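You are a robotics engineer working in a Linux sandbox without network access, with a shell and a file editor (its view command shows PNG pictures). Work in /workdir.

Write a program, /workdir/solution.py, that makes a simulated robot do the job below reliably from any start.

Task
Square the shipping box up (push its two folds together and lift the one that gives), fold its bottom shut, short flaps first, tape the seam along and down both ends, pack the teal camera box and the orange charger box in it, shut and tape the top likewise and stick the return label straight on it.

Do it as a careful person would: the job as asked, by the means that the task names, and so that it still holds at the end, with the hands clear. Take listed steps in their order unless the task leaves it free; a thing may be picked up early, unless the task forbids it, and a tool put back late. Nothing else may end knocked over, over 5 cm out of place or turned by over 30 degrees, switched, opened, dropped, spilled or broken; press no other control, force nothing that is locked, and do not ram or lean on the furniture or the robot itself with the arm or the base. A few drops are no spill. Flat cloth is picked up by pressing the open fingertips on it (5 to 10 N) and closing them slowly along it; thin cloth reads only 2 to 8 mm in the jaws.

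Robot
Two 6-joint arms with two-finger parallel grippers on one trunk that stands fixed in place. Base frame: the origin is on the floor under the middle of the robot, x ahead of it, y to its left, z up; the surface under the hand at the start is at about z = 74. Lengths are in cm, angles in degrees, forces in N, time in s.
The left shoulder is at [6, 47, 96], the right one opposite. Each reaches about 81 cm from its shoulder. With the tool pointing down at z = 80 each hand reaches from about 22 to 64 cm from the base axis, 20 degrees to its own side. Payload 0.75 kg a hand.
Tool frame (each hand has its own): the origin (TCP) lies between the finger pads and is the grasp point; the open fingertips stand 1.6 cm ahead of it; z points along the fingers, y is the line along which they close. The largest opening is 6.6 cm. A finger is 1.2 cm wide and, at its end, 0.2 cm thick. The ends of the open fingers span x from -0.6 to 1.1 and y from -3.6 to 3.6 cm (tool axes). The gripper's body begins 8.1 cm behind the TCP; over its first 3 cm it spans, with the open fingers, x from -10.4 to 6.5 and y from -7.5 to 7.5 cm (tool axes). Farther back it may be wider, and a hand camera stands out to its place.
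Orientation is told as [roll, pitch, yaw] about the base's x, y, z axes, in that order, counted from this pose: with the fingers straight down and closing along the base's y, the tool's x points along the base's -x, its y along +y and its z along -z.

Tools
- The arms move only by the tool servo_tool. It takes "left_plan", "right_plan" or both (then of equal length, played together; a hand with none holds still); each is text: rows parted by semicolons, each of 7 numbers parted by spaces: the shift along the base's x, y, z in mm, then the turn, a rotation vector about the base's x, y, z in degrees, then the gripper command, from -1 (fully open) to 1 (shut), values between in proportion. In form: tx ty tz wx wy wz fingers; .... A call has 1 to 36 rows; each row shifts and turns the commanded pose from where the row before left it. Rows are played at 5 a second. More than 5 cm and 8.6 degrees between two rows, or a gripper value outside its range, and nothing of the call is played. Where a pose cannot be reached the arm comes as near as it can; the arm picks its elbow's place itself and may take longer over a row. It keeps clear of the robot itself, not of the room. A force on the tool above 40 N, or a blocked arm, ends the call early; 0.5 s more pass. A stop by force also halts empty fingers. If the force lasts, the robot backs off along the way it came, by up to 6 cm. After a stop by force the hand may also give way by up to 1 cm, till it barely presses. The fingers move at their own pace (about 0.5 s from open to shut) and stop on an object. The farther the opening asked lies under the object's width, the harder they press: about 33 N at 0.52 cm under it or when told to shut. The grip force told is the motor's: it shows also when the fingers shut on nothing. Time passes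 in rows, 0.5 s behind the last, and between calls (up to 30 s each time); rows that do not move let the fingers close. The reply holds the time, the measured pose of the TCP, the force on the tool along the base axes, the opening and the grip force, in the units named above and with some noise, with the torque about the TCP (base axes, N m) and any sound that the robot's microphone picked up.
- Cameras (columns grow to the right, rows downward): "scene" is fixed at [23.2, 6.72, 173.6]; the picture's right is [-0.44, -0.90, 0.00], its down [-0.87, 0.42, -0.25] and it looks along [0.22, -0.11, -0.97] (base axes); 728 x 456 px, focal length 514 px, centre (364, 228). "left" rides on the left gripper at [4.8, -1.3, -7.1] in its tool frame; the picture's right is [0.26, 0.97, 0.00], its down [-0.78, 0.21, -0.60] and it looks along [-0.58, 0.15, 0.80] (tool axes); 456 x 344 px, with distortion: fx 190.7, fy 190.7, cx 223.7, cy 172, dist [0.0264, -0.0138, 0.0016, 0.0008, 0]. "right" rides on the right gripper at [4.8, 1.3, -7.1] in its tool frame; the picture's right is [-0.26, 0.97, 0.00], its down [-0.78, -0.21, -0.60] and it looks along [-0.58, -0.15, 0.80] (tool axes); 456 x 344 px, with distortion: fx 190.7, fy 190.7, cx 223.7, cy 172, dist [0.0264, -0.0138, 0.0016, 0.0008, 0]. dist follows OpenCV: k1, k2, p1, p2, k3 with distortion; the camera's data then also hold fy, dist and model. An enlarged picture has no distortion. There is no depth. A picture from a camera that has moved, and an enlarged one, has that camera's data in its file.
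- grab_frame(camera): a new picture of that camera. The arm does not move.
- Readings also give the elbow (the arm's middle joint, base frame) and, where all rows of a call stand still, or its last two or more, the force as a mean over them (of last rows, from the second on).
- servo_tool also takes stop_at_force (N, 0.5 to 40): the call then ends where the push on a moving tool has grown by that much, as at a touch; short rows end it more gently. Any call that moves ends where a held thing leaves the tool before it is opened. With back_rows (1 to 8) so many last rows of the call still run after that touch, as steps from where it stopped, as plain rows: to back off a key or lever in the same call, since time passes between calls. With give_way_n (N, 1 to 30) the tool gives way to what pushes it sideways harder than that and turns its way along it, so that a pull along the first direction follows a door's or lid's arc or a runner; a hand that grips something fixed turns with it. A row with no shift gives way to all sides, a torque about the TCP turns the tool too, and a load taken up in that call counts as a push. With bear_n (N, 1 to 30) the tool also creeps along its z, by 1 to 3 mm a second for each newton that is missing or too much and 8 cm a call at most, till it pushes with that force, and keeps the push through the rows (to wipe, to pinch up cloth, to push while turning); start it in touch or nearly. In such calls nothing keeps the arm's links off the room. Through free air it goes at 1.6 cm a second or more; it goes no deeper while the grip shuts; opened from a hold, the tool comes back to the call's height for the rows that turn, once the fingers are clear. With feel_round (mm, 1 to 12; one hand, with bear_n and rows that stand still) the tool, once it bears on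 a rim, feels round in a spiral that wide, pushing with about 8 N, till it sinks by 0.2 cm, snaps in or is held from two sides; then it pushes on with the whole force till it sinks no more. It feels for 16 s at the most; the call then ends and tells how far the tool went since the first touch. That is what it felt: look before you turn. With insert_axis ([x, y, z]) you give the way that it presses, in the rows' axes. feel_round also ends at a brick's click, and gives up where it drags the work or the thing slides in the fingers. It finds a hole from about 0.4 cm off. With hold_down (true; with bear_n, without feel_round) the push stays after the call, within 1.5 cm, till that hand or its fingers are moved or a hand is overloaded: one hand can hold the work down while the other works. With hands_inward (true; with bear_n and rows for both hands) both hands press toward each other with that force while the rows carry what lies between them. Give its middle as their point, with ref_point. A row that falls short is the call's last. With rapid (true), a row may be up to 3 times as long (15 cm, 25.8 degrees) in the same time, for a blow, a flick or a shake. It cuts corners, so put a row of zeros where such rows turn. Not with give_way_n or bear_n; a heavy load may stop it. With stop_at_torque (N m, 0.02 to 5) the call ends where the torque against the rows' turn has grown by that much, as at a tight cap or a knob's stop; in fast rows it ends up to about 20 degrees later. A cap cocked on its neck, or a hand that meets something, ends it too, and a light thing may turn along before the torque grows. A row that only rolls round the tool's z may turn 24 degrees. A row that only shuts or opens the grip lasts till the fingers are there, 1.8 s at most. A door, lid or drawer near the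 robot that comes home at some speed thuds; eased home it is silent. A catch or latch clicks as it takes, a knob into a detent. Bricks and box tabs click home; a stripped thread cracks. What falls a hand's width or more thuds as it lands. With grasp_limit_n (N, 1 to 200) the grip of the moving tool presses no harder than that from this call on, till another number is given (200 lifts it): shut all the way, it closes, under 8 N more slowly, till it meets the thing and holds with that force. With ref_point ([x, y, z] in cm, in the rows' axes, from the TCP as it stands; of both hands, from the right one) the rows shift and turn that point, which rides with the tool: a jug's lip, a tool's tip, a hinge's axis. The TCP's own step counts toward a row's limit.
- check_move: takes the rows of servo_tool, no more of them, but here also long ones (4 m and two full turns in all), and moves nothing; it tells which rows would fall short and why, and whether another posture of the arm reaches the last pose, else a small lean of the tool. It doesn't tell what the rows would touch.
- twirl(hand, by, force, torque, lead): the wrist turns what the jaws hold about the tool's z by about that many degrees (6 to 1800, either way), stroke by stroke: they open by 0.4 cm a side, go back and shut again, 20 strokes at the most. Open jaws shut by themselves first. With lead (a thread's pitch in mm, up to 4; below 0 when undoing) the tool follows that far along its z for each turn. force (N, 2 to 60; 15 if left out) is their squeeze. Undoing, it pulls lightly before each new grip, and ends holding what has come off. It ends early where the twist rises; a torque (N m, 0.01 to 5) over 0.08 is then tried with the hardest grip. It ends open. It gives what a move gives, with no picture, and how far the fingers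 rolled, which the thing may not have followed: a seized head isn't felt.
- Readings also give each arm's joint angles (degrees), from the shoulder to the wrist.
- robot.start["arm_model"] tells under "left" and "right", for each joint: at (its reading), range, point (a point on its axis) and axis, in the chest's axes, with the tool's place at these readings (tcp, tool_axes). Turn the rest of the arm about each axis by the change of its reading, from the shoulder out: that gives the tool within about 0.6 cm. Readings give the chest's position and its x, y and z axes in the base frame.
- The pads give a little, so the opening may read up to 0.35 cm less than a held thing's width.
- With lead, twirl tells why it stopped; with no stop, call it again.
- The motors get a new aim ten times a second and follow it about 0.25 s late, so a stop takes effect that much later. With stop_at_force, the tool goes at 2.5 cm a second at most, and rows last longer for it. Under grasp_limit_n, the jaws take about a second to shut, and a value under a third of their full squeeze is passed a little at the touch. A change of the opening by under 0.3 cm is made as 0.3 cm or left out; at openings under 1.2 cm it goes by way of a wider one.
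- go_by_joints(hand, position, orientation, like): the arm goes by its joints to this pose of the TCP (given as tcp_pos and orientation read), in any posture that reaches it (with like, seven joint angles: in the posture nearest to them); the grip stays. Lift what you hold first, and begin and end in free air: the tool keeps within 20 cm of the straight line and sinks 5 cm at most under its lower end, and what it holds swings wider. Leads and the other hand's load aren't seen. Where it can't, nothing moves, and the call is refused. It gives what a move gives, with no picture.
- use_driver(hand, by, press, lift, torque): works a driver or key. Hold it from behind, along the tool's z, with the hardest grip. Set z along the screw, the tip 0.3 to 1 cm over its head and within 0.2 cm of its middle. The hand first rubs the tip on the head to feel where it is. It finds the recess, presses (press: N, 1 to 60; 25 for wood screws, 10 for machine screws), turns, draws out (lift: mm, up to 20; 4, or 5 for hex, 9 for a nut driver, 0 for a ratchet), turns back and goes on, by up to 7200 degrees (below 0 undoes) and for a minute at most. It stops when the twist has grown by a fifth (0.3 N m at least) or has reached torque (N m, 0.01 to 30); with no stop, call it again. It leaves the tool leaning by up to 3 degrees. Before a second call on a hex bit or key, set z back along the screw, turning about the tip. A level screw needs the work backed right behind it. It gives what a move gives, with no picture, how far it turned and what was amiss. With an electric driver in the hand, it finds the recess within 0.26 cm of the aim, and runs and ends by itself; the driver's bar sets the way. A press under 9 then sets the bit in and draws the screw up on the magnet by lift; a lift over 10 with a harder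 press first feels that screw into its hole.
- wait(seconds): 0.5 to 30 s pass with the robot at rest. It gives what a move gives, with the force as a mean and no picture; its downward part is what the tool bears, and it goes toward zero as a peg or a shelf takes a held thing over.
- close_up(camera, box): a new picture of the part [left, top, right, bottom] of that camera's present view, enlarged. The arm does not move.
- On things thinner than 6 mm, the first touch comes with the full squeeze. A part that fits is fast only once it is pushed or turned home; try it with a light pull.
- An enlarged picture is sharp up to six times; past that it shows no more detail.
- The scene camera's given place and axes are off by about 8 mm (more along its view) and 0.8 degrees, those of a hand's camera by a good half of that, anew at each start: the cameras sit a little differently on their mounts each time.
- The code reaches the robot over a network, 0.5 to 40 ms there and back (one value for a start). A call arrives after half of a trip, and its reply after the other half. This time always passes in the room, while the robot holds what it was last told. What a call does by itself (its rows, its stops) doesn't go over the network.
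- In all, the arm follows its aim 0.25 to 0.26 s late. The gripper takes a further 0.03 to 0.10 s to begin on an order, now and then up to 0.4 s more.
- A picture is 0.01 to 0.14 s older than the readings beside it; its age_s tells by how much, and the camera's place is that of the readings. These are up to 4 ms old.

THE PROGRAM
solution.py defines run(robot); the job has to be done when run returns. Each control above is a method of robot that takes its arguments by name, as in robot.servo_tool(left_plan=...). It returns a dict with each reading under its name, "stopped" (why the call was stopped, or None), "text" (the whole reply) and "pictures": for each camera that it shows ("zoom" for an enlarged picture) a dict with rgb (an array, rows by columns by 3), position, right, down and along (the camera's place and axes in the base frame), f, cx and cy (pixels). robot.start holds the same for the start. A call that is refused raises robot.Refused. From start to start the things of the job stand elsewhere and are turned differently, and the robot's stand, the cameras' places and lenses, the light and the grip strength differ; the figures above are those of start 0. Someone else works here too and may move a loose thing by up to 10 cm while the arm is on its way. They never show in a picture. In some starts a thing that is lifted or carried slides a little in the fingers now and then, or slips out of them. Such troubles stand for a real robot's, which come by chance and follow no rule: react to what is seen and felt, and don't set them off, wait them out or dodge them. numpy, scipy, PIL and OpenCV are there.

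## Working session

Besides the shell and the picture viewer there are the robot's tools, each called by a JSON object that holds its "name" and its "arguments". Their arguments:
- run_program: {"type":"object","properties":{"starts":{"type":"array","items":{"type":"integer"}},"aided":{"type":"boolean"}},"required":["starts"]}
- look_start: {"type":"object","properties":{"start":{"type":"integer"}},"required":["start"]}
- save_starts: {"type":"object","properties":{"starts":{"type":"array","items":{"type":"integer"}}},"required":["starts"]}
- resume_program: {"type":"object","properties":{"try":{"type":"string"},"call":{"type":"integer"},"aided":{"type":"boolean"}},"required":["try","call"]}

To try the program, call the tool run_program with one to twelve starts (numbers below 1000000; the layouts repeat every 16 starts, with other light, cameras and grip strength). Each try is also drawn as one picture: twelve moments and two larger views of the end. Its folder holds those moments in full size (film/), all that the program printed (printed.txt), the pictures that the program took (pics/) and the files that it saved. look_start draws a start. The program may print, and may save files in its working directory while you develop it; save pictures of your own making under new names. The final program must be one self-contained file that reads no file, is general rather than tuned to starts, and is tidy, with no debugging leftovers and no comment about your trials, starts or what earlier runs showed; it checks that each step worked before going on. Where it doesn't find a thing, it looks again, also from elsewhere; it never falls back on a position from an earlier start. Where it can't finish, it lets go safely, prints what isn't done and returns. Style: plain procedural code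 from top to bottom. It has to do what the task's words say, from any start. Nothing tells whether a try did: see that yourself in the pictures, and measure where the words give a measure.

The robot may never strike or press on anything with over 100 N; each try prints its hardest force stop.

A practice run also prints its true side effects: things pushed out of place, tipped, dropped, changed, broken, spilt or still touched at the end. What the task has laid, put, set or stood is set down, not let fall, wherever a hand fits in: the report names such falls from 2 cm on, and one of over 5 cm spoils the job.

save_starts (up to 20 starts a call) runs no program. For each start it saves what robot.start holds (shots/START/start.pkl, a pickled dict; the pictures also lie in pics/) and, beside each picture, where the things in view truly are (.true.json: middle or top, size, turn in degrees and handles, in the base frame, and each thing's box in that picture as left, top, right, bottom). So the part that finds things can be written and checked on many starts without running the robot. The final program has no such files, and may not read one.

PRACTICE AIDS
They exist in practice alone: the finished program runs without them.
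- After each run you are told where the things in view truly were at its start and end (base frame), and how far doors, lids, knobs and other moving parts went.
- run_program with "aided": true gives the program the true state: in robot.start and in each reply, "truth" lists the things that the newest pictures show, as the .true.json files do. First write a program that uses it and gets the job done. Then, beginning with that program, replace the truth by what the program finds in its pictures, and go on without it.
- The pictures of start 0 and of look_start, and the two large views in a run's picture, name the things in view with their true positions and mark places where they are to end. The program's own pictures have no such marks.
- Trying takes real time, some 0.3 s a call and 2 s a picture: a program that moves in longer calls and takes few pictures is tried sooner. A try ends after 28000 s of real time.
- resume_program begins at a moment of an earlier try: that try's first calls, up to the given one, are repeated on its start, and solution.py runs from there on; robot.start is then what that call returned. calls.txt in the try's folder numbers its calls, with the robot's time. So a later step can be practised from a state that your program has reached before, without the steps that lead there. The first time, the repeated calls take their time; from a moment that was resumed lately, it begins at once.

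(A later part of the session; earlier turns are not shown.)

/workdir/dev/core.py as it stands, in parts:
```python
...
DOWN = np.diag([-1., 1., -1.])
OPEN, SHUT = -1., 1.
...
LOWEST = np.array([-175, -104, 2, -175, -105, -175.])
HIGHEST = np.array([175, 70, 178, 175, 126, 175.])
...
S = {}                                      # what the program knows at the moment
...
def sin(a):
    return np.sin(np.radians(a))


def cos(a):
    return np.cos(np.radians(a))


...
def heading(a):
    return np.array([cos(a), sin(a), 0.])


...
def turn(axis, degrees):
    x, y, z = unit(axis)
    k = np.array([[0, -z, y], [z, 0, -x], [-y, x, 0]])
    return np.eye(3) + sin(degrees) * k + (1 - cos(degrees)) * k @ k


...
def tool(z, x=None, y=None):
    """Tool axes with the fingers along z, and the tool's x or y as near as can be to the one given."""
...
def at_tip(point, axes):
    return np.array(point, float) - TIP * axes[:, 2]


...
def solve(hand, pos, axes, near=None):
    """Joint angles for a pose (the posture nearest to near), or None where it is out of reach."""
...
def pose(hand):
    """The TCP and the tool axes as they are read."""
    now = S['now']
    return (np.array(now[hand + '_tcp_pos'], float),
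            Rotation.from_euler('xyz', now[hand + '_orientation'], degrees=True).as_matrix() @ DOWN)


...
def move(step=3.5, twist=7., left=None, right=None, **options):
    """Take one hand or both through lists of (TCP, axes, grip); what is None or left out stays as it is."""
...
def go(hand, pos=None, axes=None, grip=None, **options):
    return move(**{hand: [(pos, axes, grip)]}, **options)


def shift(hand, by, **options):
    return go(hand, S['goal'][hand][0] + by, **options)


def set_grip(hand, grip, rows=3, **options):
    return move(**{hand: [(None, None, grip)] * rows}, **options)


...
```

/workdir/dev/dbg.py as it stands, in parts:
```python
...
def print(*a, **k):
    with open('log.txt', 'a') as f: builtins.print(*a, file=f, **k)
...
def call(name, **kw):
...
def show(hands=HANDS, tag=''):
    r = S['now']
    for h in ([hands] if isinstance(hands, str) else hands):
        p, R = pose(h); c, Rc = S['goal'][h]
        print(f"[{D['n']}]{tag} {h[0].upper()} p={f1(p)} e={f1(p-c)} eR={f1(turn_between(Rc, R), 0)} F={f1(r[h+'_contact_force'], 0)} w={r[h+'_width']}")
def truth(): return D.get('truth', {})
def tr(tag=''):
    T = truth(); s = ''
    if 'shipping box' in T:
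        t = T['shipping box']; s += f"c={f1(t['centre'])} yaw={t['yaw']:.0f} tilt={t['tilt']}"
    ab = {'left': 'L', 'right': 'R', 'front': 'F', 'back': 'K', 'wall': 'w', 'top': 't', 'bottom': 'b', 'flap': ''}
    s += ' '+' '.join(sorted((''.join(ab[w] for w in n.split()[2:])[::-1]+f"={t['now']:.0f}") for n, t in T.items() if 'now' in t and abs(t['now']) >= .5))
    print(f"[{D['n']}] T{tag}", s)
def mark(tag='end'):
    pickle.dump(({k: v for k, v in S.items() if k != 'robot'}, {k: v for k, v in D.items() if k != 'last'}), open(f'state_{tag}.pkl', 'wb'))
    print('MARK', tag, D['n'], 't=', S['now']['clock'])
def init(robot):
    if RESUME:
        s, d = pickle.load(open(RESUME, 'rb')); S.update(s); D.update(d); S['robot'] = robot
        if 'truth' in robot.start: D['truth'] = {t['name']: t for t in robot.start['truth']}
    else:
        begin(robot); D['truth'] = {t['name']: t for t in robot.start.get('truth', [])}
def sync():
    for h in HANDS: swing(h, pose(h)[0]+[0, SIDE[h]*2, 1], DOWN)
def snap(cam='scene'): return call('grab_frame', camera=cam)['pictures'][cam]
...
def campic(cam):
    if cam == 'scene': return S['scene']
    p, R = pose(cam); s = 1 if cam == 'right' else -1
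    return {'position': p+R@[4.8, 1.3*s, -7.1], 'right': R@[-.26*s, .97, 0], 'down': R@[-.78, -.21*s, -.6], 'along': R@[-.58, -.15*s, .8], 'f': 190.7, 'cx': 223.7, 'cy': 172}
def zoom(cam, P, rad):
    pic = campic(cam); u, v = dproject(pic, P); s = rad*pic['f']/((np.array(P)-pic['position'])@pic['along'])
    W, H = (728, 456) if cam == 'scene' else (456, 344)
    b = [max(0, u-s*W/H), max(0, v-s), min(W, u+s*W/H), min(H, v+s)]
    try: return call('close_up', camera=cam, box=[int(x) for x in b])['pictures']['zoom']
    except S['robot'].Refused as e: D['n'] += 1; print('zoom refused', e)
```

View /workdir/pics/m.png

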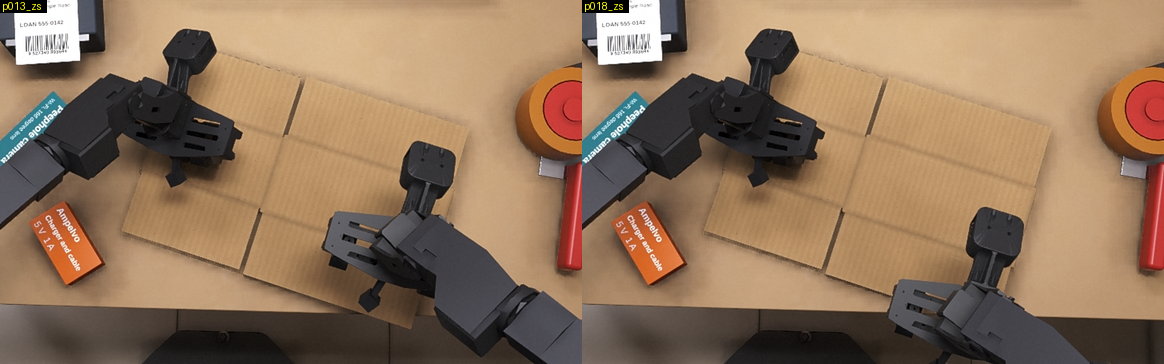

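```bash
cd /workdir && ls && cat dev/core.py && cat dev/dbg.py && cat build.py
```

```text
build.py
dev
l
m
mont.py
pics
runs
shots
solution.py
start0
import math

import cv2
import numpy as np
from scipy import ndimage, optimize
from scipy.spatial.transform import Rotation

HANDS = ('left', 'right')
SIDE = {'left': 1, 'right': -1}
X, Y, Z = np.eye(3)
DOWN = np.diag([-1., 1., -1.])
OPEN, SHUT = -1., 1.
TIP = 1.6                                   # fingertips ahead of the TCP
UPPER, FORE, WRIST, CRANK = 30.585, 30., 20., 11.23
LOWEST = np.array([-175, -104, 2, -175, -105, -175.])
HIGHEST = np.array([175, 70, 178, 175, 126, 175.])
FRICTION = np.array([.2, .48, .48, .2, .24, .2])     # degrees that a moving joint trails its aim
SAG = np.array([0, .02, .012, .02, .02, 0])          # degrees per cm of lever under gravity
S = {}                                      # what the program knows at the moment


# ---------------------------------------------------------------- geometry

def sin(a):
    return np.sin(np.radians(a))


def cos(a):
    return np.cos(np.radians(a))


def unit(v):
    return np.array(v, float) / np.linalg.norm(v)


def wrap(a, period=360.):
    return (a + period / 2) % period - period / 2


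def heading(a):
    return np.array([cos(a), sin(a), 0.])


def bearing(v):
    return math.degrees(math.atan2(v[1], v[0]))


def turn(axis, degrees):
    x, y, z = unit(axis)
    k = np.array([[0, -z, y], [z, 0, -x], [-y, x, 0]])
    return np.eye(3) + sin(degrees) * k + (1 - cos(degrees)) * k @ k


def turn_between(a, b):
    return Rotation.from_matrix(b @ a.T).as_rotvec(degrees=True)


def tool(z, x=None, y=None):
    """Tool axes with the fingers along z, and the tool's x or y as near as can be to the one given."""
    z = unit(z)
    if x is None:
        x = np.cross(y, z)
    x = unit(x - z * (np.array(x) @ z))
    return np.column_stack([x, np.cross(z, x), z])


def at_tip(point, axes):
    return np.array(point, float) - TIP * axes[:, 2]


def gap(width):
    return 1 - 2 * width / 6.6


# ---------------------------------------------------------------- arms

def chain(hand, q):
    """Joint points, joint axes, TCP and tool axes at these joint angles."""
    s = SIDE[hand]
    shoulder = S['shoulder'][hand]
    m = turn(Z, -s * q[0])
    axes = [-s * Z, m[:, 1], m[:, 1]]
    elbow = shoulder + UPPER * m @ [sin(q[1] + CRANK), 0, cos(q[1] + CRANK)]
    m = m @ turn(Y, q[1] + q[2])
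    axes.append(-s * m[:, 2])
    wrist = elbow + FORE * m[:, 2]
    m = m @ turn(Z, -s * q[3])
    axes.append(m[:, 1])
    m = m @ turn(Y, q[4])
    axes.append(-s * m[:, 2])
    m = m @ turn(Z, -s * q[5])
    return np.array([shoulder, shoulder, elbow, wrist, wrist, wrist]), np.array(axes), wrist + WRIST * m[:, 2], m


def solve(hand, pos, axes, near=None):
    """Joint angles for a pose (the posture nearest to near), or None where it is out of reach."""
    s = SIDE[hand]
    d = pos - WRIST * axes[:, 2] - S['shoulder'][hand]
    reach = np.linalg.norm(d)
    if reach > UPPER + FORE - .1:
        return None
    slope = math.degrees(math.acos(d[2] / reach))
    q1 = slope - CRANK - math.degrees(math.acos((UPPER ** 2 + reach ** 2 - FORE ** 2) / (2 * UPPER * reach)))
    q2 = slope - q1 + math.degrees(math.acos((FORE ** 2 + reach ** 2 - UPPER ** 2) / (2 * FORE * reach)))
    m = (turn(Z, bearing(d)) @ turn(Y, q1 + q2)).T @ axes
    q3, q4, q5 = -s * bearing(m[:, 2]), math.degrees(math.acos(np.clip(m[2, 2], -1, 1))), -s * bearing([-m[2, 0], m[2, 1]])
    q = np.array([-s * bearing(d), q1, q2, q3, q4, q5])
    other = np.array([q[0], q1, q2, wrap(q3 + 180), -q4, wrap(q5 + 180)])
    return other if near is not None and np.abs(other - near).sum() < np.abs(q - near).sum() else q


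def joints(hand):
    return np.delete(np.array(S['now'][hand + '_joint angles'], float), 2)


def pose(hand):
    """The TCP and the tool axes as they are read."""
    now = S['now']
    return (np.array(now[hand + '_tcp_pos'], float),
            Rotation.from_euler('xyz', now[hand + '_orientation'], degrees=True).as_matrix() @ DOWN)


def call(name, **arguments):
    reply = getattr(S['robot'], name)(**arguments)
    if 'left_tcp_pos' in reply:
        S['now'] = reply
    return reply


def aim_for(hand, pos, axes):
    """The command that brings a soft arm to this pose: ahead by the joints' friction, above by their sag."""
    last = S['joints'][hand]
    q = solve(hand, pos, axes, last)
    if q is None:
        return pos, axes
    S['joints'][hand] = q
    S['lead'][hand] = np.clip(S['lead'][hand] + 3 * (q - last), -FRICTION, FRICTION)
    points, joint_axes, tcp, _ = chain(hand, q)
    lever = -np.cross(joint_axes, tcp - points)[:, 2]
    return chain(hand, q + S['lead'][hand] - SAG * lever)[2:]


def resync(hand):
    """After a stop the commanded pose is the one that is read."""
    S['aim'][hand] = S['goal'][hand] = pose(hand)
    S['joints'][hand] = joints(hand)
    S['lead'][hand] = np.zeros(6)


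def row_to(hand, pos, axes, grip):
    aim = aim_for(hand, pos, axes)
    shift, twist = aim[0] - S['aim'][hand][0], turn_between(S['aim'][hand][1], aim[1])
    part = min(1., 4.95 / max(np.linalg.norm(shift), 1e-9), 8.5 / max(np.linalg.norm(twist), 1e-9))
    S['aim'][hand] = (S['aim'][hand][0] + part * shift,
                      Rotation.from_rotvec(part * twist, degrees=True).as_matrix() @ S['aim'][hand][1])
    S['goal'][hand], S['grip'][hand] = (pos, axes), grip
    return ' '.join('%.3f' % v for v in (*(10 * part * shift), *(part * twist), grip))


def move(step=3.5, twist=7., left=None, right=None, **options):
    """Take one hand or both through lists of (TCP, axes, grip); what is None or left out stays as it is."""
    ways = {hand: way for hand, way in zip(HANDS, (left, right)) if way}
    last = {hand: (*S['goal'][hand], S['grip'][hand]) for hand in ways}
    rows = []
    for i in range(max(len(way) for way in ways.values())):
        ends, count = {}, 1
        for hand, way in ways.items():
            given = (*way[min(i, len(way) - 1)], None, None)
            ends[hand] = [old if new is None else new for old, new in zip(last[hand], given)]
            count = max(count, np.linalg.norm(ends[hand][0] - last[hand][0]) / step,
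                        np.linalg.norm(turn_between(last[hand][1], ends[hand][1])) / twist)
        count = math.ceil(count - 1e-6)
        for k in range(1, count + 1):
            rows.append({hand: (last[hand][0] + (end[0] - last[hand][0]) * k / count,
                                Rotation.from_rotvec(turn_between(last[hand][1], end[1]) * k / count,
                                                     degrees=True).as_matrix() @ last[hand][1], end[2])
                         for hand, end in ends.items()})
        last = ends
    for first in range(0, len(rows), 36):
        reply = call('servo_tool', **{hand + '_plan': ';'.join(row_to(hand, *row[hand]) for row in rows[first:first + 36])
                                      for hand in ways}, **options)
        if reply['stopped'] or 'out of reach' in reply['text']:
            for hand in ways:
                resync(hand)
            break
    return reply


def go(hand, pos=None, axes=None, grip=None, **options):
    return move(**{hand: [(pos, axes, grip)]}, **options)


def shift(hand, by, **options):
    return go(hand, S['goal'][hand][0] + by, **options)


def set_grip(hand, grip, rows=3, **options):
    return move(**{hand: [(None, None, grip)] * rows}, **options)


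def swing(hand, pos, axes, like=None):
    """Go by the joints, in free air."""
    q = solve(hand, pos, axes, like)
    S['joints'][hand], S['lead'][hand] = q, np.zeros(6)
    aim = aim_for(hand, pos, axes)
    reply = call('go_by_joints', hand=hand, position=aim[0].tolist(), like=np.insert(q, 2, 0).tolist(),
                 orientation=Rotation.from_matrix(aim[1] @ DOWN).as_euler('xyz', degrees=True).tolist())
    S['aim'][hand], S['goal'][hand] = aim, (pos, axes)
    if reply['stopped']:
        resync(hand)
    return reply


def begin(robot):
    start = robot.start
    S.update(robot=robot, now=start, aim={}, goal={}, joints={}, lead={}, grip=dict.fromkeys(HANDS, OPEN))
    S['shoulder'] = {hand: np.array(start['chest position']) + start['arm_model'][hand]['point'][1] for hand in HANDS}
    S['scene'] = start['pictures']['scene']
    for hand in HANDS:
        resync(hand)
# ---- development helpers
import json, pickle, os, builtins, time
np.set_printoptions(precision=2, suppress=True, linewidth=200)
D = {'n': 0, 'verbose': True}
def print(*a, **k):
    with open('log.txt', 'a') as f: builtins.print(*a, file=f, **k)
_call = call
def call(name, **kw):
    r = _call(name, **kw); D['n'] += 1; D['last'] = r
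    if 'truth' in r: D['truth'] = {t['name']: t for t in r['truth']}
    if 'left_tcp_pos' in r:
        with open('data.jsonl', 'a') as f:
            f.write(json.dumps({'n': D['n'], 'name': name, 'kw': {k: v for k, v in kw.items() if 'plan' not in k}, 'aim': {h: [S['aim'][h][0].tolist(), S['aim'][h][1].tolist()] for h in HANDS},
                                'goal': {h: [np.array(S['goal'][h][0]).tolist(), S['goal'][h][1].tolist()] for h in HANDS}, 'r': {k: v for k, v in r.items() if k not in ('pictures',)}})+'\n')
        for l in r['text'].split('\n'):
            if not l.startswith(('left_', 'right_', 'left joints', 'right joints', 'chest', 'clock', 'stops so')): print(f"[{D['n']}] >>", l[:170])
    for c, pic in r.get('pictures', {}).items():
        nm = f"p{D['n']:03d}_{'z' if c == 'zoom' else ''}{kw.get('camera', c)[0]}"
        cv2.imwrite(nm+'.png', pic['rgb'][..., ::-1])
        json.dump({**{k: (v.tolist() if hasattr(v, 'tolist') else v) for k, v in pic.items() if k != 'rgb'}, 'truth': r.get('truth'), 'now': {k: v for k, v in S['now'].items() if k.startswith(('left_', 'right_'))}}, open(nm+'.json', 'w'))
    return r
def f1(v, n=1): return ' '.join(f'{x:.{n}f}' for x in v)
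def show(hands=HANDS, tag=''):
    r = S['now']
    for h in ([hands] if isinstance(hands, str) else hands):
        p, R = pose(h); c, Rc = S['goal'][h]
        print(f"[{D['n']}]{tag} {h[0].upper()} p={f1(p)} e={f1(p-c)} eR={f1(turn_between(Rc, R), 0)} F={f1(r[h+'_contact_force'], 0)} w={r[h+'_width']}")
def truth(): return D.get('truth', {})
def tr(tag=''):
    T = truth(); s = ''
    if 'shipping box' in T:
        t = T['shipping box']; s += f"c={f1(t['centre'])} yaw={t['yaw']:.0f} tilt={t['tilt']}"
    ab = {'left': 'L', 'right': 'R', 'front': 'F', 'back': 'K', 'wall': 'w', 'top': 't', 'bottom': 'b', 'flap': ''}
    s += ' '+' '.join(sorted((''.join(ab[w] for w in n.split()[2:])[::-1]+f"={t['now']:.0f}") for n, t in T.items() if 'now' in t and abs(t['now']) >= .5))
    print(f"[{D['n']}] T{tag}", s)
def mark(tag='end'):
    pickle.dump(({k: v for k, v in S.items() if k != 'robot'}, {k: v for k, v in D.items() if k != 'last'}), open(f'state_{tag}.pkl', 'wb'))
    print('MARK', tag, D['n'], 't=', S['now']['clock'])
def init(robot):
    if RESUME:
        s, d = pickle.load(open(RESUME, 'rb')); S.update(s); D.update(d); S['robot'] = robot
        if 'truth' in robot.start: D['truth'] = {t['name']: t for t in robot.start['truth']}
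    else:
        begin(robot); D['truth'] = {t['name']: t for t in robot.start.get('truth', [])}
def sync():
    for h in HANDS: swing(h, pose(h)[0]+[0, SIDE[h]*2, 1], DOWN)
def snap(cam='scene'): return call('grab_frame', camera=cam)['pictures'][cam]
def dproject(pic, P):
    d = np.array(P, float)-pic['position']
    return np.stack([d@pic['right']/(d@pic['along'])*pic['f']+pic['cx'], d@pic['down']/(d@pic['along'])*pic['f']+pic['cy']], -1)
def campic(cam):
    if cam == 'scene': return S['scene']
    p, R = pose(cam); s = 1 if cam == 'right' else -1
    return {'position': p+R@[4.8, 1.3*s, -7.1], 'right': R@[-.26*s, .97, 0], 'down': R@[-.78, -.21*s, -.6], 'along': R@[-.58, -.15*s, .8], 'f': 190.7, 'cx': 223.7, 'cy': 172}
def zoom(cam, P, rad):
    pic = campic(cam); u, v = dproject(pic, P); s = rad*pic['f']/((np.array(P)-pic['position'])@pic['along'])
    W, H = (728, 456) if cam == 'scene' else (456, 344)
    b = [max(0, u-s*W/H), max(0, v-s), min(W, u+s*W/H), min(H, v+s)]
    try: return call('close_up', camera=cam, box=[int(x) for x in b])['pictures']['zoom']
    except S['robot'].Refused as e: D['n'] += 1; print('zoom refused', e)
#!/usr/bin/env python3
"""build.py exp.py [try tag]  -> solution.py = libs + dbg + exp ; prints try and call for resume_program"""
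import sys,re,pickle,glob,os
exp=open(sys.argv[1]).read(); res='None'
if len(sys.argv)>2:
    d=sorted(glob.glob(f'runs/{sys.argv[2]}*'))[0]; f=os.path.abspath(f"{d}/state_{sys.argv[3] if len(sys.argv)>3 else 'end'}.pkl")
    print('RESUME',d.split('/')[1],'call',pickle.load(open(f,'rb'))[1]['n']); res=repr(f)
libs=re.search(r'#LIBS (.*)',exp); libs=libs.group(1).split() if libs else ['core']
open('solution.py','w').write("\n\n".join(open(f'dev/{l}.py').read() for l in libs+['dbg'])+'\nRESUME='+res+'\n'+exp)
compile(open('solution.py').read(),'solution.py','exec')
```

```bash
cd /workdir && ls dev runs && cat l m && ls runs/015_start5 && cat shots/5/*.true.json 2>/dev/null | head -c 5000; ls shots/5 shots/5/pics
```

```text
dev:
core.py
dbg.py
e1.py
e2.py
e3.py
e4.py
e5.py
e6.py
lib0.py
t_fit.py
t_fk.py

runs:
002_start8
003_start8
004_start8
005_start10
006_start10
007_start10
008_start10
009_start10
010_start10
011_start10
012_start11
013_start11
013_start2
014_start11
015_start5
#!/bin/bash
d=$(ls -d /workdir/runs/$1* | head -1); cut -c1-${2:-200} $d/log.txt; tail -12 $d/printed.txt
#!/bin/bash
# m RUN cols scale [pattern]  -> pics/m.png
d=$(ls -d /workdir/runs/$1* | head -1); python3 /workdir/mont.py /workdir/pics/m.png $2 $3 $(ls $d/${4:-p[0-9]*}.png)
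calls.txt
data.jsonl
film
film.png
log.txt
p013_zs.json
p013_zs.png
p018_zs.json
p018_zs.png
pics
printed.txt
solution.py
state_end.pkl
shots/5:
pics
start.pkl

shots/5/pics:
000_left.json
000_left.png
000_left.true.json
000_right.json
000_right.png
000_right.true.json
000_scene.json
000_scene.png
000_scene.true.json
```

View /workdir/start0/pics/000_scene.png

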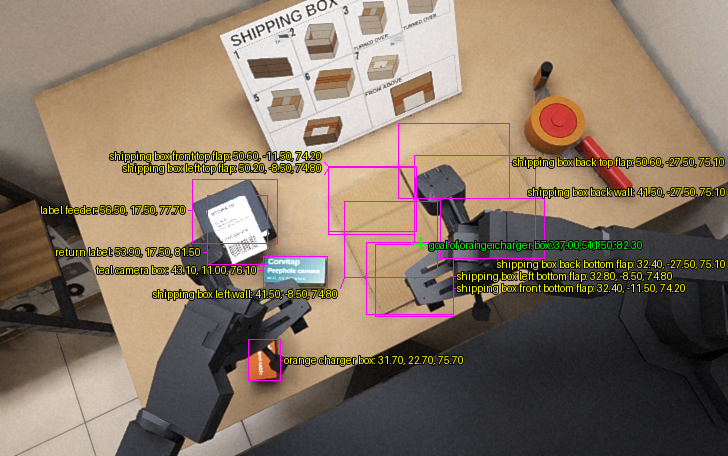

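```bash
cd /workdir && cat dev/e6.py && cat shots/5/pics/000_scene.true.json | python3 -c "
import json,sys
d=json.load(sys.stdin)
for t in (d if isinstance(d,list) else d.get('things',d)): print(t)
"; ./l 015; cat dev/e5.py
```

```text
def run(robot):
    init(robot); sync()
    yaw=-107; u=-heading(yaw); v=np.cross(u,Z); c=np.array([41.5,0.2,74])+v*4.5
    RL=tool(-u*sin(30)-Z*cos(30),x=-v); RR=tool(-Z,x=-v)
    L=c+u*2; E=c-u*19.5-v*13.1
    move(left=[(at_tip(L+Z*8,RL),RL,1)],right=[(at_tip(E-v*2+Z*8,RR),RR,-1)]); show()
    move(left=[(at_tip(L+Z*0,RL),RL,1)],right=[(at_tip(E-v*2-Z*.3,RR),RR,-1)],step=1); show()
    go('right',pose('right')[0]+Z*.3); show('right')
    shift('right',v*2.2,step=.5); show('right'); tr()
    p0=S['goal']['right'][0]
    for a in (10,20,35,50,65,80):
        go('right',p0+v*8*(1-cos(a))+Z*(8*sin(a)),step=.5); show('right'); tr()
    zoom('scene',c-u*8+Z*5,22)
    shift('right',-v*7+Z*2,step=1); tr()
    for k in range(3): call('wait',seconds=3); tr()
    zoom('scene',c-u*8+Z*5,22)
    mark()
{'name': 'teal camera box', 'centre': [47.9, 23.3, 76.1], 'size': [11.5, 5.0, 4.2], 'yaw': 136.0, 'tilt': 0, 'foot_top_z': [74.0, 78.2], 'box': [206, 167, 274, 232]}
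{'name': 'shipping box inside', 'top': [41.5, 0.2, 82.3], 'size': [20.8, 14.8], 'yaw': -107.0}
{'name': 'orange charger box', 'centre': [35.1, 18.8, 75.7], 'size': [9.0, 5.0, 3.4], 'yaw': -146.0, 'tilt': 0, 'foot_top_z': [74.0, 77.4], 'box': [235, 240, 287, 297]}
{'name': 'return label', 'centre': [62.1, 21.7, 81.5], 'size': [7.6, 11.4, 0.0], 'yaw': -84.0, 'tilt': 0, 'foot_top_z': [81.4, 81.6], 'box': [225, 86, 269, 149]}
{'name': 'shipping box back bottom flap', 'centre': [32.3, -13.8, 75.1], 'handles': [[28.2, -16.2, 75.1]], 'moves': 'turns', 'axis': [-0.29, -0.96, 0.0], 'pivot': [36.2, -14.9, 75.1], 'now': 0.0, 'shut_open': [90.0, 0.0], 'box': [376, 259, 445, 315]}
{'name': 'shipping box front bottom flap', 'centre': [37.0, 1.5, 74.2], 'handles': [[35.0, 5.9, 74.2]], 'moves': 'turns', 'axis': [0.29, 0.96, 0.0], 'pivot': [40.9, 0.3, 74.2], 'now': 0.0, 'shut_open': [90.0, 0.0], 'box': [294, 259, 397, 299]}
{'name': 'shipping box back wall', 'centre': [41.0, -16.4, 75.1], 'moves': 'turns', 'axis': [-0.96, 0.29, 0.0], 'pivot': [37.8, -27.0, 74.9], 'now': 178.0, 'shut_open': [90.0, 0.0], 'box': [387, 208, 517, 281]}
{'name': 'shipping box left bottom flap', 'centre': [38.3, 4.3, 74.8], 'handles': [[34.4, 2.8, 74.9]], 'moves': 'turns', 'axis': [-0.29, -0.96, 0.03], 'pivot': [42.2, 3.1, 74.8], 'now': 0.0, 'shut_open': [90.0, 0.0], 'box': [294, 221, 387, 288]}
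{'name': 'shipping box left wall', 'centre': [46.6, 1.7, 74.8], 'moves': 'turns', 'axis': [-0.96, 0.29, 0.0], 'pivot': [44.3, -5.9, 74.9], 'now': 2.0, 'shut_open': [90.0, 0.0], 'box': [307, 174, 401, 248]}
{'name': 'shipping box back top flap', 'centre': [49.8, -19.1, 75.1], 'handles': [[52.8, -20.1, 75.1]], 'moves': 'turns', 'axis': [0.29, 0.96, 0.0], 'pivot': [45.9, -17.9, 75.1], 'now': 0.0, 'shut_open': [90.0, 0.0], 'box': [417, 159, 528, 235]}
{'name': 'shipping box front top flap', 'centre': [54.5, -3.8, 74.2], 'handles': [[57.5, -4.8, 74.2]], 'moves': 'turns', 'axis': [-0.29, -0.96, 0.0], 'pivot': [50.6, -2.6, 74.2], 'now': 0.0, 'shut_open': [90.0, 0.0], 'box': [340, 135, 418, 167]}
{'name': 'shipping box left top flap', 'centre': [55.0, -0.8, 74.8], 'handles': [[58.1, -1.8, 74.8]], 'moves': 'turns', 'axis': [0.29, 0.96, -0.03], 'pivot': [51.1, 0.3, 74.8], 'now': 0.0, 'shut_open': [90.0, 0.0], 'box': [326, 136, 416, 198]}
{'name': 'label feeder', 'centre': [64.7, 22.0, 77.7], 'size': [12.0, 11.8, 7.5], 'yaw': -84.0, 'tilt': 0, 'foot_top_z': [74.0, 81.5], 'box': [213, 71, 286, 144]}
[3] L p=46.5 1.5 83.7 e=-0.2 -0.0 0.3 eR=-0 -0 -0 F=-14 11 1 w=0.0
[3] R p=25.6 -15.5 83.6 e=-0.1 -0.1 0.0 eR=-0 0 -0 F=2 1 4 w=6.6
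[4] L p=46.7 1.1 76.7 e=0.1 -0.5 1.4 eR=-1 -0 -0 F=-11 12 12 w=0.0
[4] R p=25.4 -15.4 75.3 e=-0.2 -0.1 0.0 eR=-0 0 0 F=0 1 4 w=6.6
[5] R p=25.2 -15.7 75.3 e=-0.2 -0.2 -0.3 eR=-1 0 -0 F=3 4 -7 w=6.6
[6] R p=27.2 -15.9 75.6 e=-0.3 0.2 -0.0 eR=-0 0 -0 F=-8 -8 5 w=6.6
[6] T  bK=0 wK=178 wL=2
[7] R p=27.6 -16.0 76.8 e=-0.0 0.1 -0.2 eR=-0 0 0 F=2 1 -7 w=6.6
[7] T  bK=-1 wK=178 wL=2
[8] R p=27.9 -16.2 78.2 e=-0.1 0.0 -0.2 eR=-0 0 0 F=-1 0 -8 w=6.6
[8] T  bK=-1 wK=178 wL=2
[9] R p=28.9 -16.5 80.0 e=-0.1 -0.0 -0.2 eR=-0 0 0 F=0 -1 -7 w=6.6
[9] T  bK=-1 wK=178 wL=2
[10] R p=30.1 -16.9 81.7 e=-0.1 0.0 -0.1 eR=-0 0 -0 F=-1 0 -7 w=6.6
[10] T  bK=-1 wK=178 wL=2
[11] R p=32.1 -17.5 82.8 e=0.1 -0.0 -0.1 eR=-0 0 -0 F=0 1 -7 w=6.6
[11] T  bK=-1 wK=178 wL=2
[12] R p=33.9 -17.9 83.7 e=0.0 0.1 0.1 eR=-0 0 0 F=-6 -6 0 w=6.6
[12] T  bK=-1 wK=178 wL=2
[14] T  bK=-1 wK=178 wL=2
[15] T  bK=-1 wK=178 wL=2
[16] T  bK=-1 wK=178 wL=2
[17] T  bK=-1 wK=178 wL=2
MARK end 18 t= 30.3
#START 10
def run(robot):
    init(robot)
    c=np.array([36.6,-3.7,74]); yaw=-82
    u=-np.array([cd(yaw),sd(yaw),0]); v=np.cross(u,Z)
    L=c+u*11; Rr=c-u*27
    go('right',[30,-35,100])
    R=frame(v*sd(25)-Z*cd(25),x=-v)
    go('left',tip(L-v*11+Z*8,R),R,-1); go('left',tip(L-v*11+Z*2,R),R,-1); snap('left'); zoom('left',L-v*5,2.5); zoom('left',L-v*13,3)
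    rel('left',Z*10)
    R=frame(-u*sd(10)-Z*cd(10),x=u)
    go('left',tip(L-v*5+u*3+Z*8,R),R,-1); go('left',tip(L-v*5+u*3+Z*1.5,R),R,-1); snap('left'); zoom('left',L-v*5,2.5)
    rel('left',Z*15); go('left',[30,30,100],rpy(0,0,0))
    R=frame(v*sd(15)-Z*cd(15),x=-v)
    go('right',tip(Rr-v*11+Z*8,R),R,-1); go('right',tip(Rr-v*11+Z*2.5,R),R,-1); zoom('right',Rr-v*5+Z,2.5); zoom('right',Rr-v*13+Z,3)
    M=c-u*6
    go('right',tip(M-v*15+Z*2.5,R),R,-1); zoom('right',M-v*13+Z*.5,3); zoom('right',M-v*6+Z*.5,3)
    mark()
```

```bash
cd /workdir
cat >> dev/dbg.py <<'E'
import re
_m = re.search(r'start(\d+)', os.getcwd()); START = int(_m.group(1)) if _m else 0; VAR = START//16
def boxframe():
    t = truth()['shipping box inside']; u = -heading(t['yaw']); v = np.cross(u, Z)
    return np.array([*t['top'][:2], 74.])+4.5*v, u, v
def margin(hand, pos, axes):
    q = solve(hand, pos, axes, S['joints'][hand])
    return -99 if q is None else float(min((q-LOWEST).min(), (HIGHEST-q).min()))
E
cat > dev/e7.py <<'E'
def run(robot):
    init(robot); sync()
    c,u,v=boxframe(); print(START,c,u,v)
    if VAR==0:
        # finger shape
        RL=tool(-Y*sin(60)-Z*cos(60),x=-X)
        go('left',np.array([36,8.,100]),RL,OPEN)
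        cam=campic('left'); P=cam['position']+cam['along']*14-cam['down']*3
        for a in (0,90):
            RR=turn(Z,a)@DOWN
            go('right',P-Z*1.5,RR,OPEN if a==0 else SHUT); show(); snap('left'); zoom('left',P+Z*1,7)
            if a==90:
                set_grip('right',OPEN); zoom('left',P+Z*1,7);  set_grip('right',SHUT); zoom('left',P-Z*2,2.5)
        return
    if VAR==1:
        RL=tool(-u*sin(8)-Z*cos(8),x=-v); RR=tool(u*sin(25)-Z*cos(25),x=-v)
        L=c-u*5-v*6; E=c-u*27-v*3
        print(margin('left',at_tip(L,RL),RL))
        move(left=[(at_tip(L-u*.8+Z*6,RL),RL,1)],right=[(at_tip(E-u*2+Z*6,RR),RR,1)]); show()
        move(left=[(at_tip(L-u*.8+Z*.7,RL),RL,1)],right=[(at_tip(E-u*2+Z*.1,RR),RR,1)],step=1); show()
        for k in range(6):
            go('left',at_tip(L-u*(.8-.3*k)+Z*2,RL)); go('left',at_tip(L-u*(.8-.3*k)-Z*.2,RL),step=.7); show('left')
            if pose('left')[0][2]<76.3: break
        go('left',at_tip(L-u*(.8-.3*k)-Z*.7,RL),step=.7); show('left')
        shift('right',u*3.2,step=.7); show(); tr()
        for k in range(5):
            shift('right',Z*.8+u*.2,step=.4); show(); tr(); print(truth()['shipping box left wall']['now'],truth()['shipping box back wall']['pivot'])
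        zoom('scene',c-u*8+Z*5,22); zoom('right',E+u*5,10)
        shift('left',Z*8); tr()
        shift('right',-u*4); tr()
        call('wait',seconds=3); tr()
        mark()
    if VAR==2:
        RL=tool(-u*sin(20)-Z*cos(20),x=-v); RR=tool(v*sin(40)-Z*cos(40),y=v)
        RR=tool(v*sin(40)-Z*cos(40),x=-v)
        L=c+u*6; E=c-u*15-v*13.1
        move(left=[(at_tip(L+Z*6,RL),RL,1)],right=[(at_tip(E+Z*6+v*3,RR),RR,1)]); show()
        snap('scene'); mark()
E
python3 build.py dev/e7.py; python3 - <<'E'
import json
for s in range(16):
    T={t['name']:t for t in json.load(open(f'/workdir/shots/{s}/pics/000_scene.true.json'))}
    g=lambda n:(T[n]['centre'][:2],T[n]['yaw']) if n in T else None
    print(s,T['shipping box inside']['top'][:2],T['shipping box inside']['yaw'],g('teal camera box'),g('orange charger box'),g('label feeder'),g('tape gun'),[ (n,t['centre'][:2],t['yaw']) for n,t in T.items() if 'leaf' in n])
E
```

```text
Traceback (most recent call last):
  File "<stdin>", line 3, in <module>
TypeError: string indices must be integers, not 'str'
```

{"name": "run_program", "arguments": {"starts": [10,26], "aided": true}}

```text
start 10: the program ran to its end; ended at 10 s after 13 calls; force stops 0; side effects: none; picture: runs/016_start10/film.png
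truly, at the start (base frame, cm): shipping box middle [36.6, -3.7, 74.2], turned -82.0 degrees; teal camera box middle [41.8, 31.0, 76.1], turned -112.0 degrees; shipping box inside top [32.2, -4.3, 82.3], turned -82.0 degrees; orange charger box middle [32.7, 27.7, 75.7], turned -89.0 degrees; return label middle [57.7, 27.4, 81.5], turned -110.0 degrees; shipping box left wall middle [36.2, -0.7, 74.8], turned to 2.0 degrees (shut 90.0, open 0.0); shipping box left bottom flap middle [27.5, -1.9, 74.8], turned to 0.0 degrees (shut 90.0, open 0.0); shipping box front bottom flap middle [27.5, -4.9, 74.2], turned to 0.0 degrees (shut 90.0, open 0.0); shipping box back wall middle [38.8, -19.5, 75.1], turned to 178.0 degrees (shut 90.0, open 0.0); shipping box back bottom flap middle [29.7, -20.8, 75.1], turned to 0.0 degrees (shut 90.0, open 0.0); shipping box left top flap middle [44.8, 0.5, 74.8], turned to 0.0 degrees (shut 90.0, open 0.0); shipping box front top flap middle [45.6, -2.5, 74.2], turned to 0.0 degrees (shut 90.0, open 0.0); shipping box back top flap middle [47.8, -18.3, 75.1], turned to 0.0 degrees (shut 90.0, open 0.0); label feeder middle [60.2, 26.5, 77.7], turned -110.0 degrees; shipping box leaflet middle [70.0, -5.6, 87.3], turned -94.0 degrees; red tape gun middle [43.5, -44.0, 76.9], turned 10.0 degrees
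truly, at the end (base frame, cm): shipping box middle [36.6, -3.7, 74.2], turned -82.0 degrees; teal camera box middle [41.8, 31.0, 76.1], turned -112.0 degrees; shipping box inside top [32.2, -4.3, 82.3], turned -82.0 degrees; orange charger box middle [32.7, 27.7, 75.7], turned -89.0 degrees; return label middle [57.7, 27.4, 81.5], turned -110.0 degrees; shipping box left wall middle [36.2, -0.7, 74.8], turned to 2.0 degrees (shut 90.0, open 0.0); shipping box left top flap middle [44.8, 0.5, 74.8], turned to 0.0 degrees (shut 90.0, open 0.0); shipping box front top flap middle [45.6, -2.5, 74.2], turned to 0.0 degrees (shut 90.0, open 0.0); shipping box left bottom flap middle [27.5, -1.9, 74.8], turned to 0.0 degrees (shut 90.0, open 0.0); shipping box front bottom flap middle [27.5, -4.9, 74.2], turned to 0.0 degrees (shut 90.0, open 0.0); shipping box back wall middle [38.8, -19.5, 75.1], turned to 178.0 degrees (shut 90.0, open 0.0); shipping box back top flap middle [47.8, -18.3, 75.1], turned to 0.0 degrees (shut 90.0, open 0.0); shipping box back bottom flap middle [29.7, -20.8, 75.1], turned to 0.0 degrees (shut 90.0, open 0.0); shipping box leaflet middle [70.0, -5.6, 87.3], turned -94.0 degrees; label feeder middle [60.2, 26.5, 77.7], turned -110.0 degrees
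truly, parts that move: shipping box left wall turns from 90 (shut) to 0 (open) degrees: 2 at the start, 2 to 2 on the way, 2 at the end; shipping box left bottom flap turns from 90 (shut) to 0 (open) degrees: 0 at the start, 0 to 0 on the way, 0 at the end; shipping box front bottom flap turns from 90 (shut) to 0 (open) degrees: 0 at the start, 0 to 0 on the way, 0 at the end; shipping box back wall turns from 90 (shut) to 0 (open) degrees: 178 at the start, 178 to 178 on the way, 178 at the end; shipping box back bottom flap turns from 90 (shut) to 0 (open) degrees: 0 at the start, 0 to 0 on the way, 0 at the end; shipping box left top flap turns from 90 (shut) to 0 (open) degrees: 0 at the start, 0 to 0 on the way, 0 at the end; shipping box front top flap turns from 90 (shut) to 0 (open) degrees: 0 at the start, 0 to 0 on the way, 0 at the end; shipping box back top flap turns from 90 (shut) to 0 (open) degrees: 0 at the start, 0 to 0 on the way, 0 at the end

start 26: the program ran to its end; ended at 27 s after 22 calls; force stops 1, the hardest at 41 N; side effects: none; picture: runs/016_start26/film.png
truly, at the start (base frame, cm): shipping box middle [36.6, -3.7, 74.2], turned -82.0 degrees; teal camera box middle [41.8, 31.0, 76.1], turned -112.0 degrees; shipping box inside top [32.2, -4.3, 82.3], turned -82.0 degrees; orange charger box middle [32.7, 27.7, 75.7], turned -89.0 degrees; return label middle [57.7, 27.4, 81.5], turned -110.0 degrees; shipping box left bottom flap middle [27.5, -1.9, 74.8], turned to 0.0 degrees (shut 90.0, open 0.0); shipping box front bottom flap middle [27.5, -4.9, 74.2], turned to 0.0 degrees (shut 90.0, open 0.0); shipping box left wall middle [36.2, -0.7, 74.8], turned to 2.0 degrees (shut 90.0, open 0.0);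 shipping box left top flap middle [44.8, 0.5, 74.8], turned to 0.0 degrees (shut 90.0, open 0.0); shipping box back bottom flap middle [29.7, -20.8, 75.1], turned to 0.0 degrees (shut 90.0, open 0.0); shipping box front top flap middle [45.6, -2.5, 74.2], turned to 0.0 degrees (shut 90.0, open 0.0); shipping box back wall middle [38.8, -19.5, 75.1], turned to 178.0 degrees (shut 90.0, open 0.0); label feeder middle [60.2, 26.5, 77.7], turned -110.0 degrees; shipping box back top flap middle [47.8, -18.3, 75.1], turned to 0.0 degrees (shut 90.0, open 0.0)
truly, at the end (base frame, cm): shipping box middle [36.7, -4.1, 74.2], turned -82.0 degrees; teal camera box middle [41.8, 31.0, 76.1], turned -112.0 degrees; shipping box inside top [32.3, -4.7, 82.3], turned -82.0 degrees; orange charger box middle [32.7, 27.7, 75.7], turned -89.0 degrees; return label middle [57.7, 27.4, 81.5], turned -110.0 degrees; red tape gun middle [43.5, -44.0, 76.9], turned 10.0 degrees; shipping box front bottom flap middle [27.7, -5.4, 74.2], turned to 0.0 degrees (shut 90.0, open 0.0); shipping box left bottom flap middle [27.6, -2.4, 74.8], turned to 0.3 degrees (shut 90.0, open 0.0); shipping box left wall middle [36.2, -1.1, 74.8], turned to 2.0 degrees (shut 90.0, open 0.0); shipping box right wall middle [39.5, -22.9, 74.5], turned to 2.0 degrees (shut 90.0, open 0.0); shipping box back bottom flap middle [30.0, -21.2, 75.1], turned to 0.4 degrees (shut 90.0, open 0.0); shipping box right bottom flap middle [30.8, -24.2, 74.4], turned to -0.1 degrees (shut 90.0, open 0.0); shipping box back wall middle [39.0, -19.9, 75.1], turned to 178.0 degrees (shut 90.0, open 0.0); shipping box front top flap middle [45.7, -2.7, 74.2], turned to 0.0 degrees (shut 90.0, open 0.0); shipping box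 left top flap middle [44.9, 0.2, 74.8], turned to 0.0 degrees (shut 90.0, open 0.0); shipping box back top flap middle [48.1, -18.6, 75.1], turned to 0.0 degrees (shut 90.0, open 0.0)
truly, parts that move: shipping box left bottom flap turns from 90 (shut) to 0 (open) degrees: 0 at the start, 0 to 0.3 on the way, 0.3 at the end; shipping box front bottom flap turns from 90 (shut) to 0 (open) degrees: 0 at the start, 0 to 0.1 on the way, 0 at the end; shipping box left wall turns from 90 (shut) to 0 (open) degrees: 2 at the start, 2 to 2 on the way, 2 at the end; shipping box left top flap turns from 90 (shut) to 0 (open) degrees: 0 at the start, 0 to 0 on the way, 0 at the end; shipping box back bottom flap turns from 90 (shut) to 0 (open) degrees: 0 at the start, 0 to 0.5 on the way, 0.4 at the end; shipping box front top flap turns from 90 (shut) to 0 (open) degrees: 0 at the start, 0 to 0 on the way, 0 at the end; shipping box back wall turns from 90 (shut) to 0 (open) degrees: 178 at the start, 178 to 178 on the way, 178 at the end; shipping box back top flap turns from 90 (shut) to 0 (open) degrees: 0 at the start, 0 to 0 on the way, 0 at the end
```

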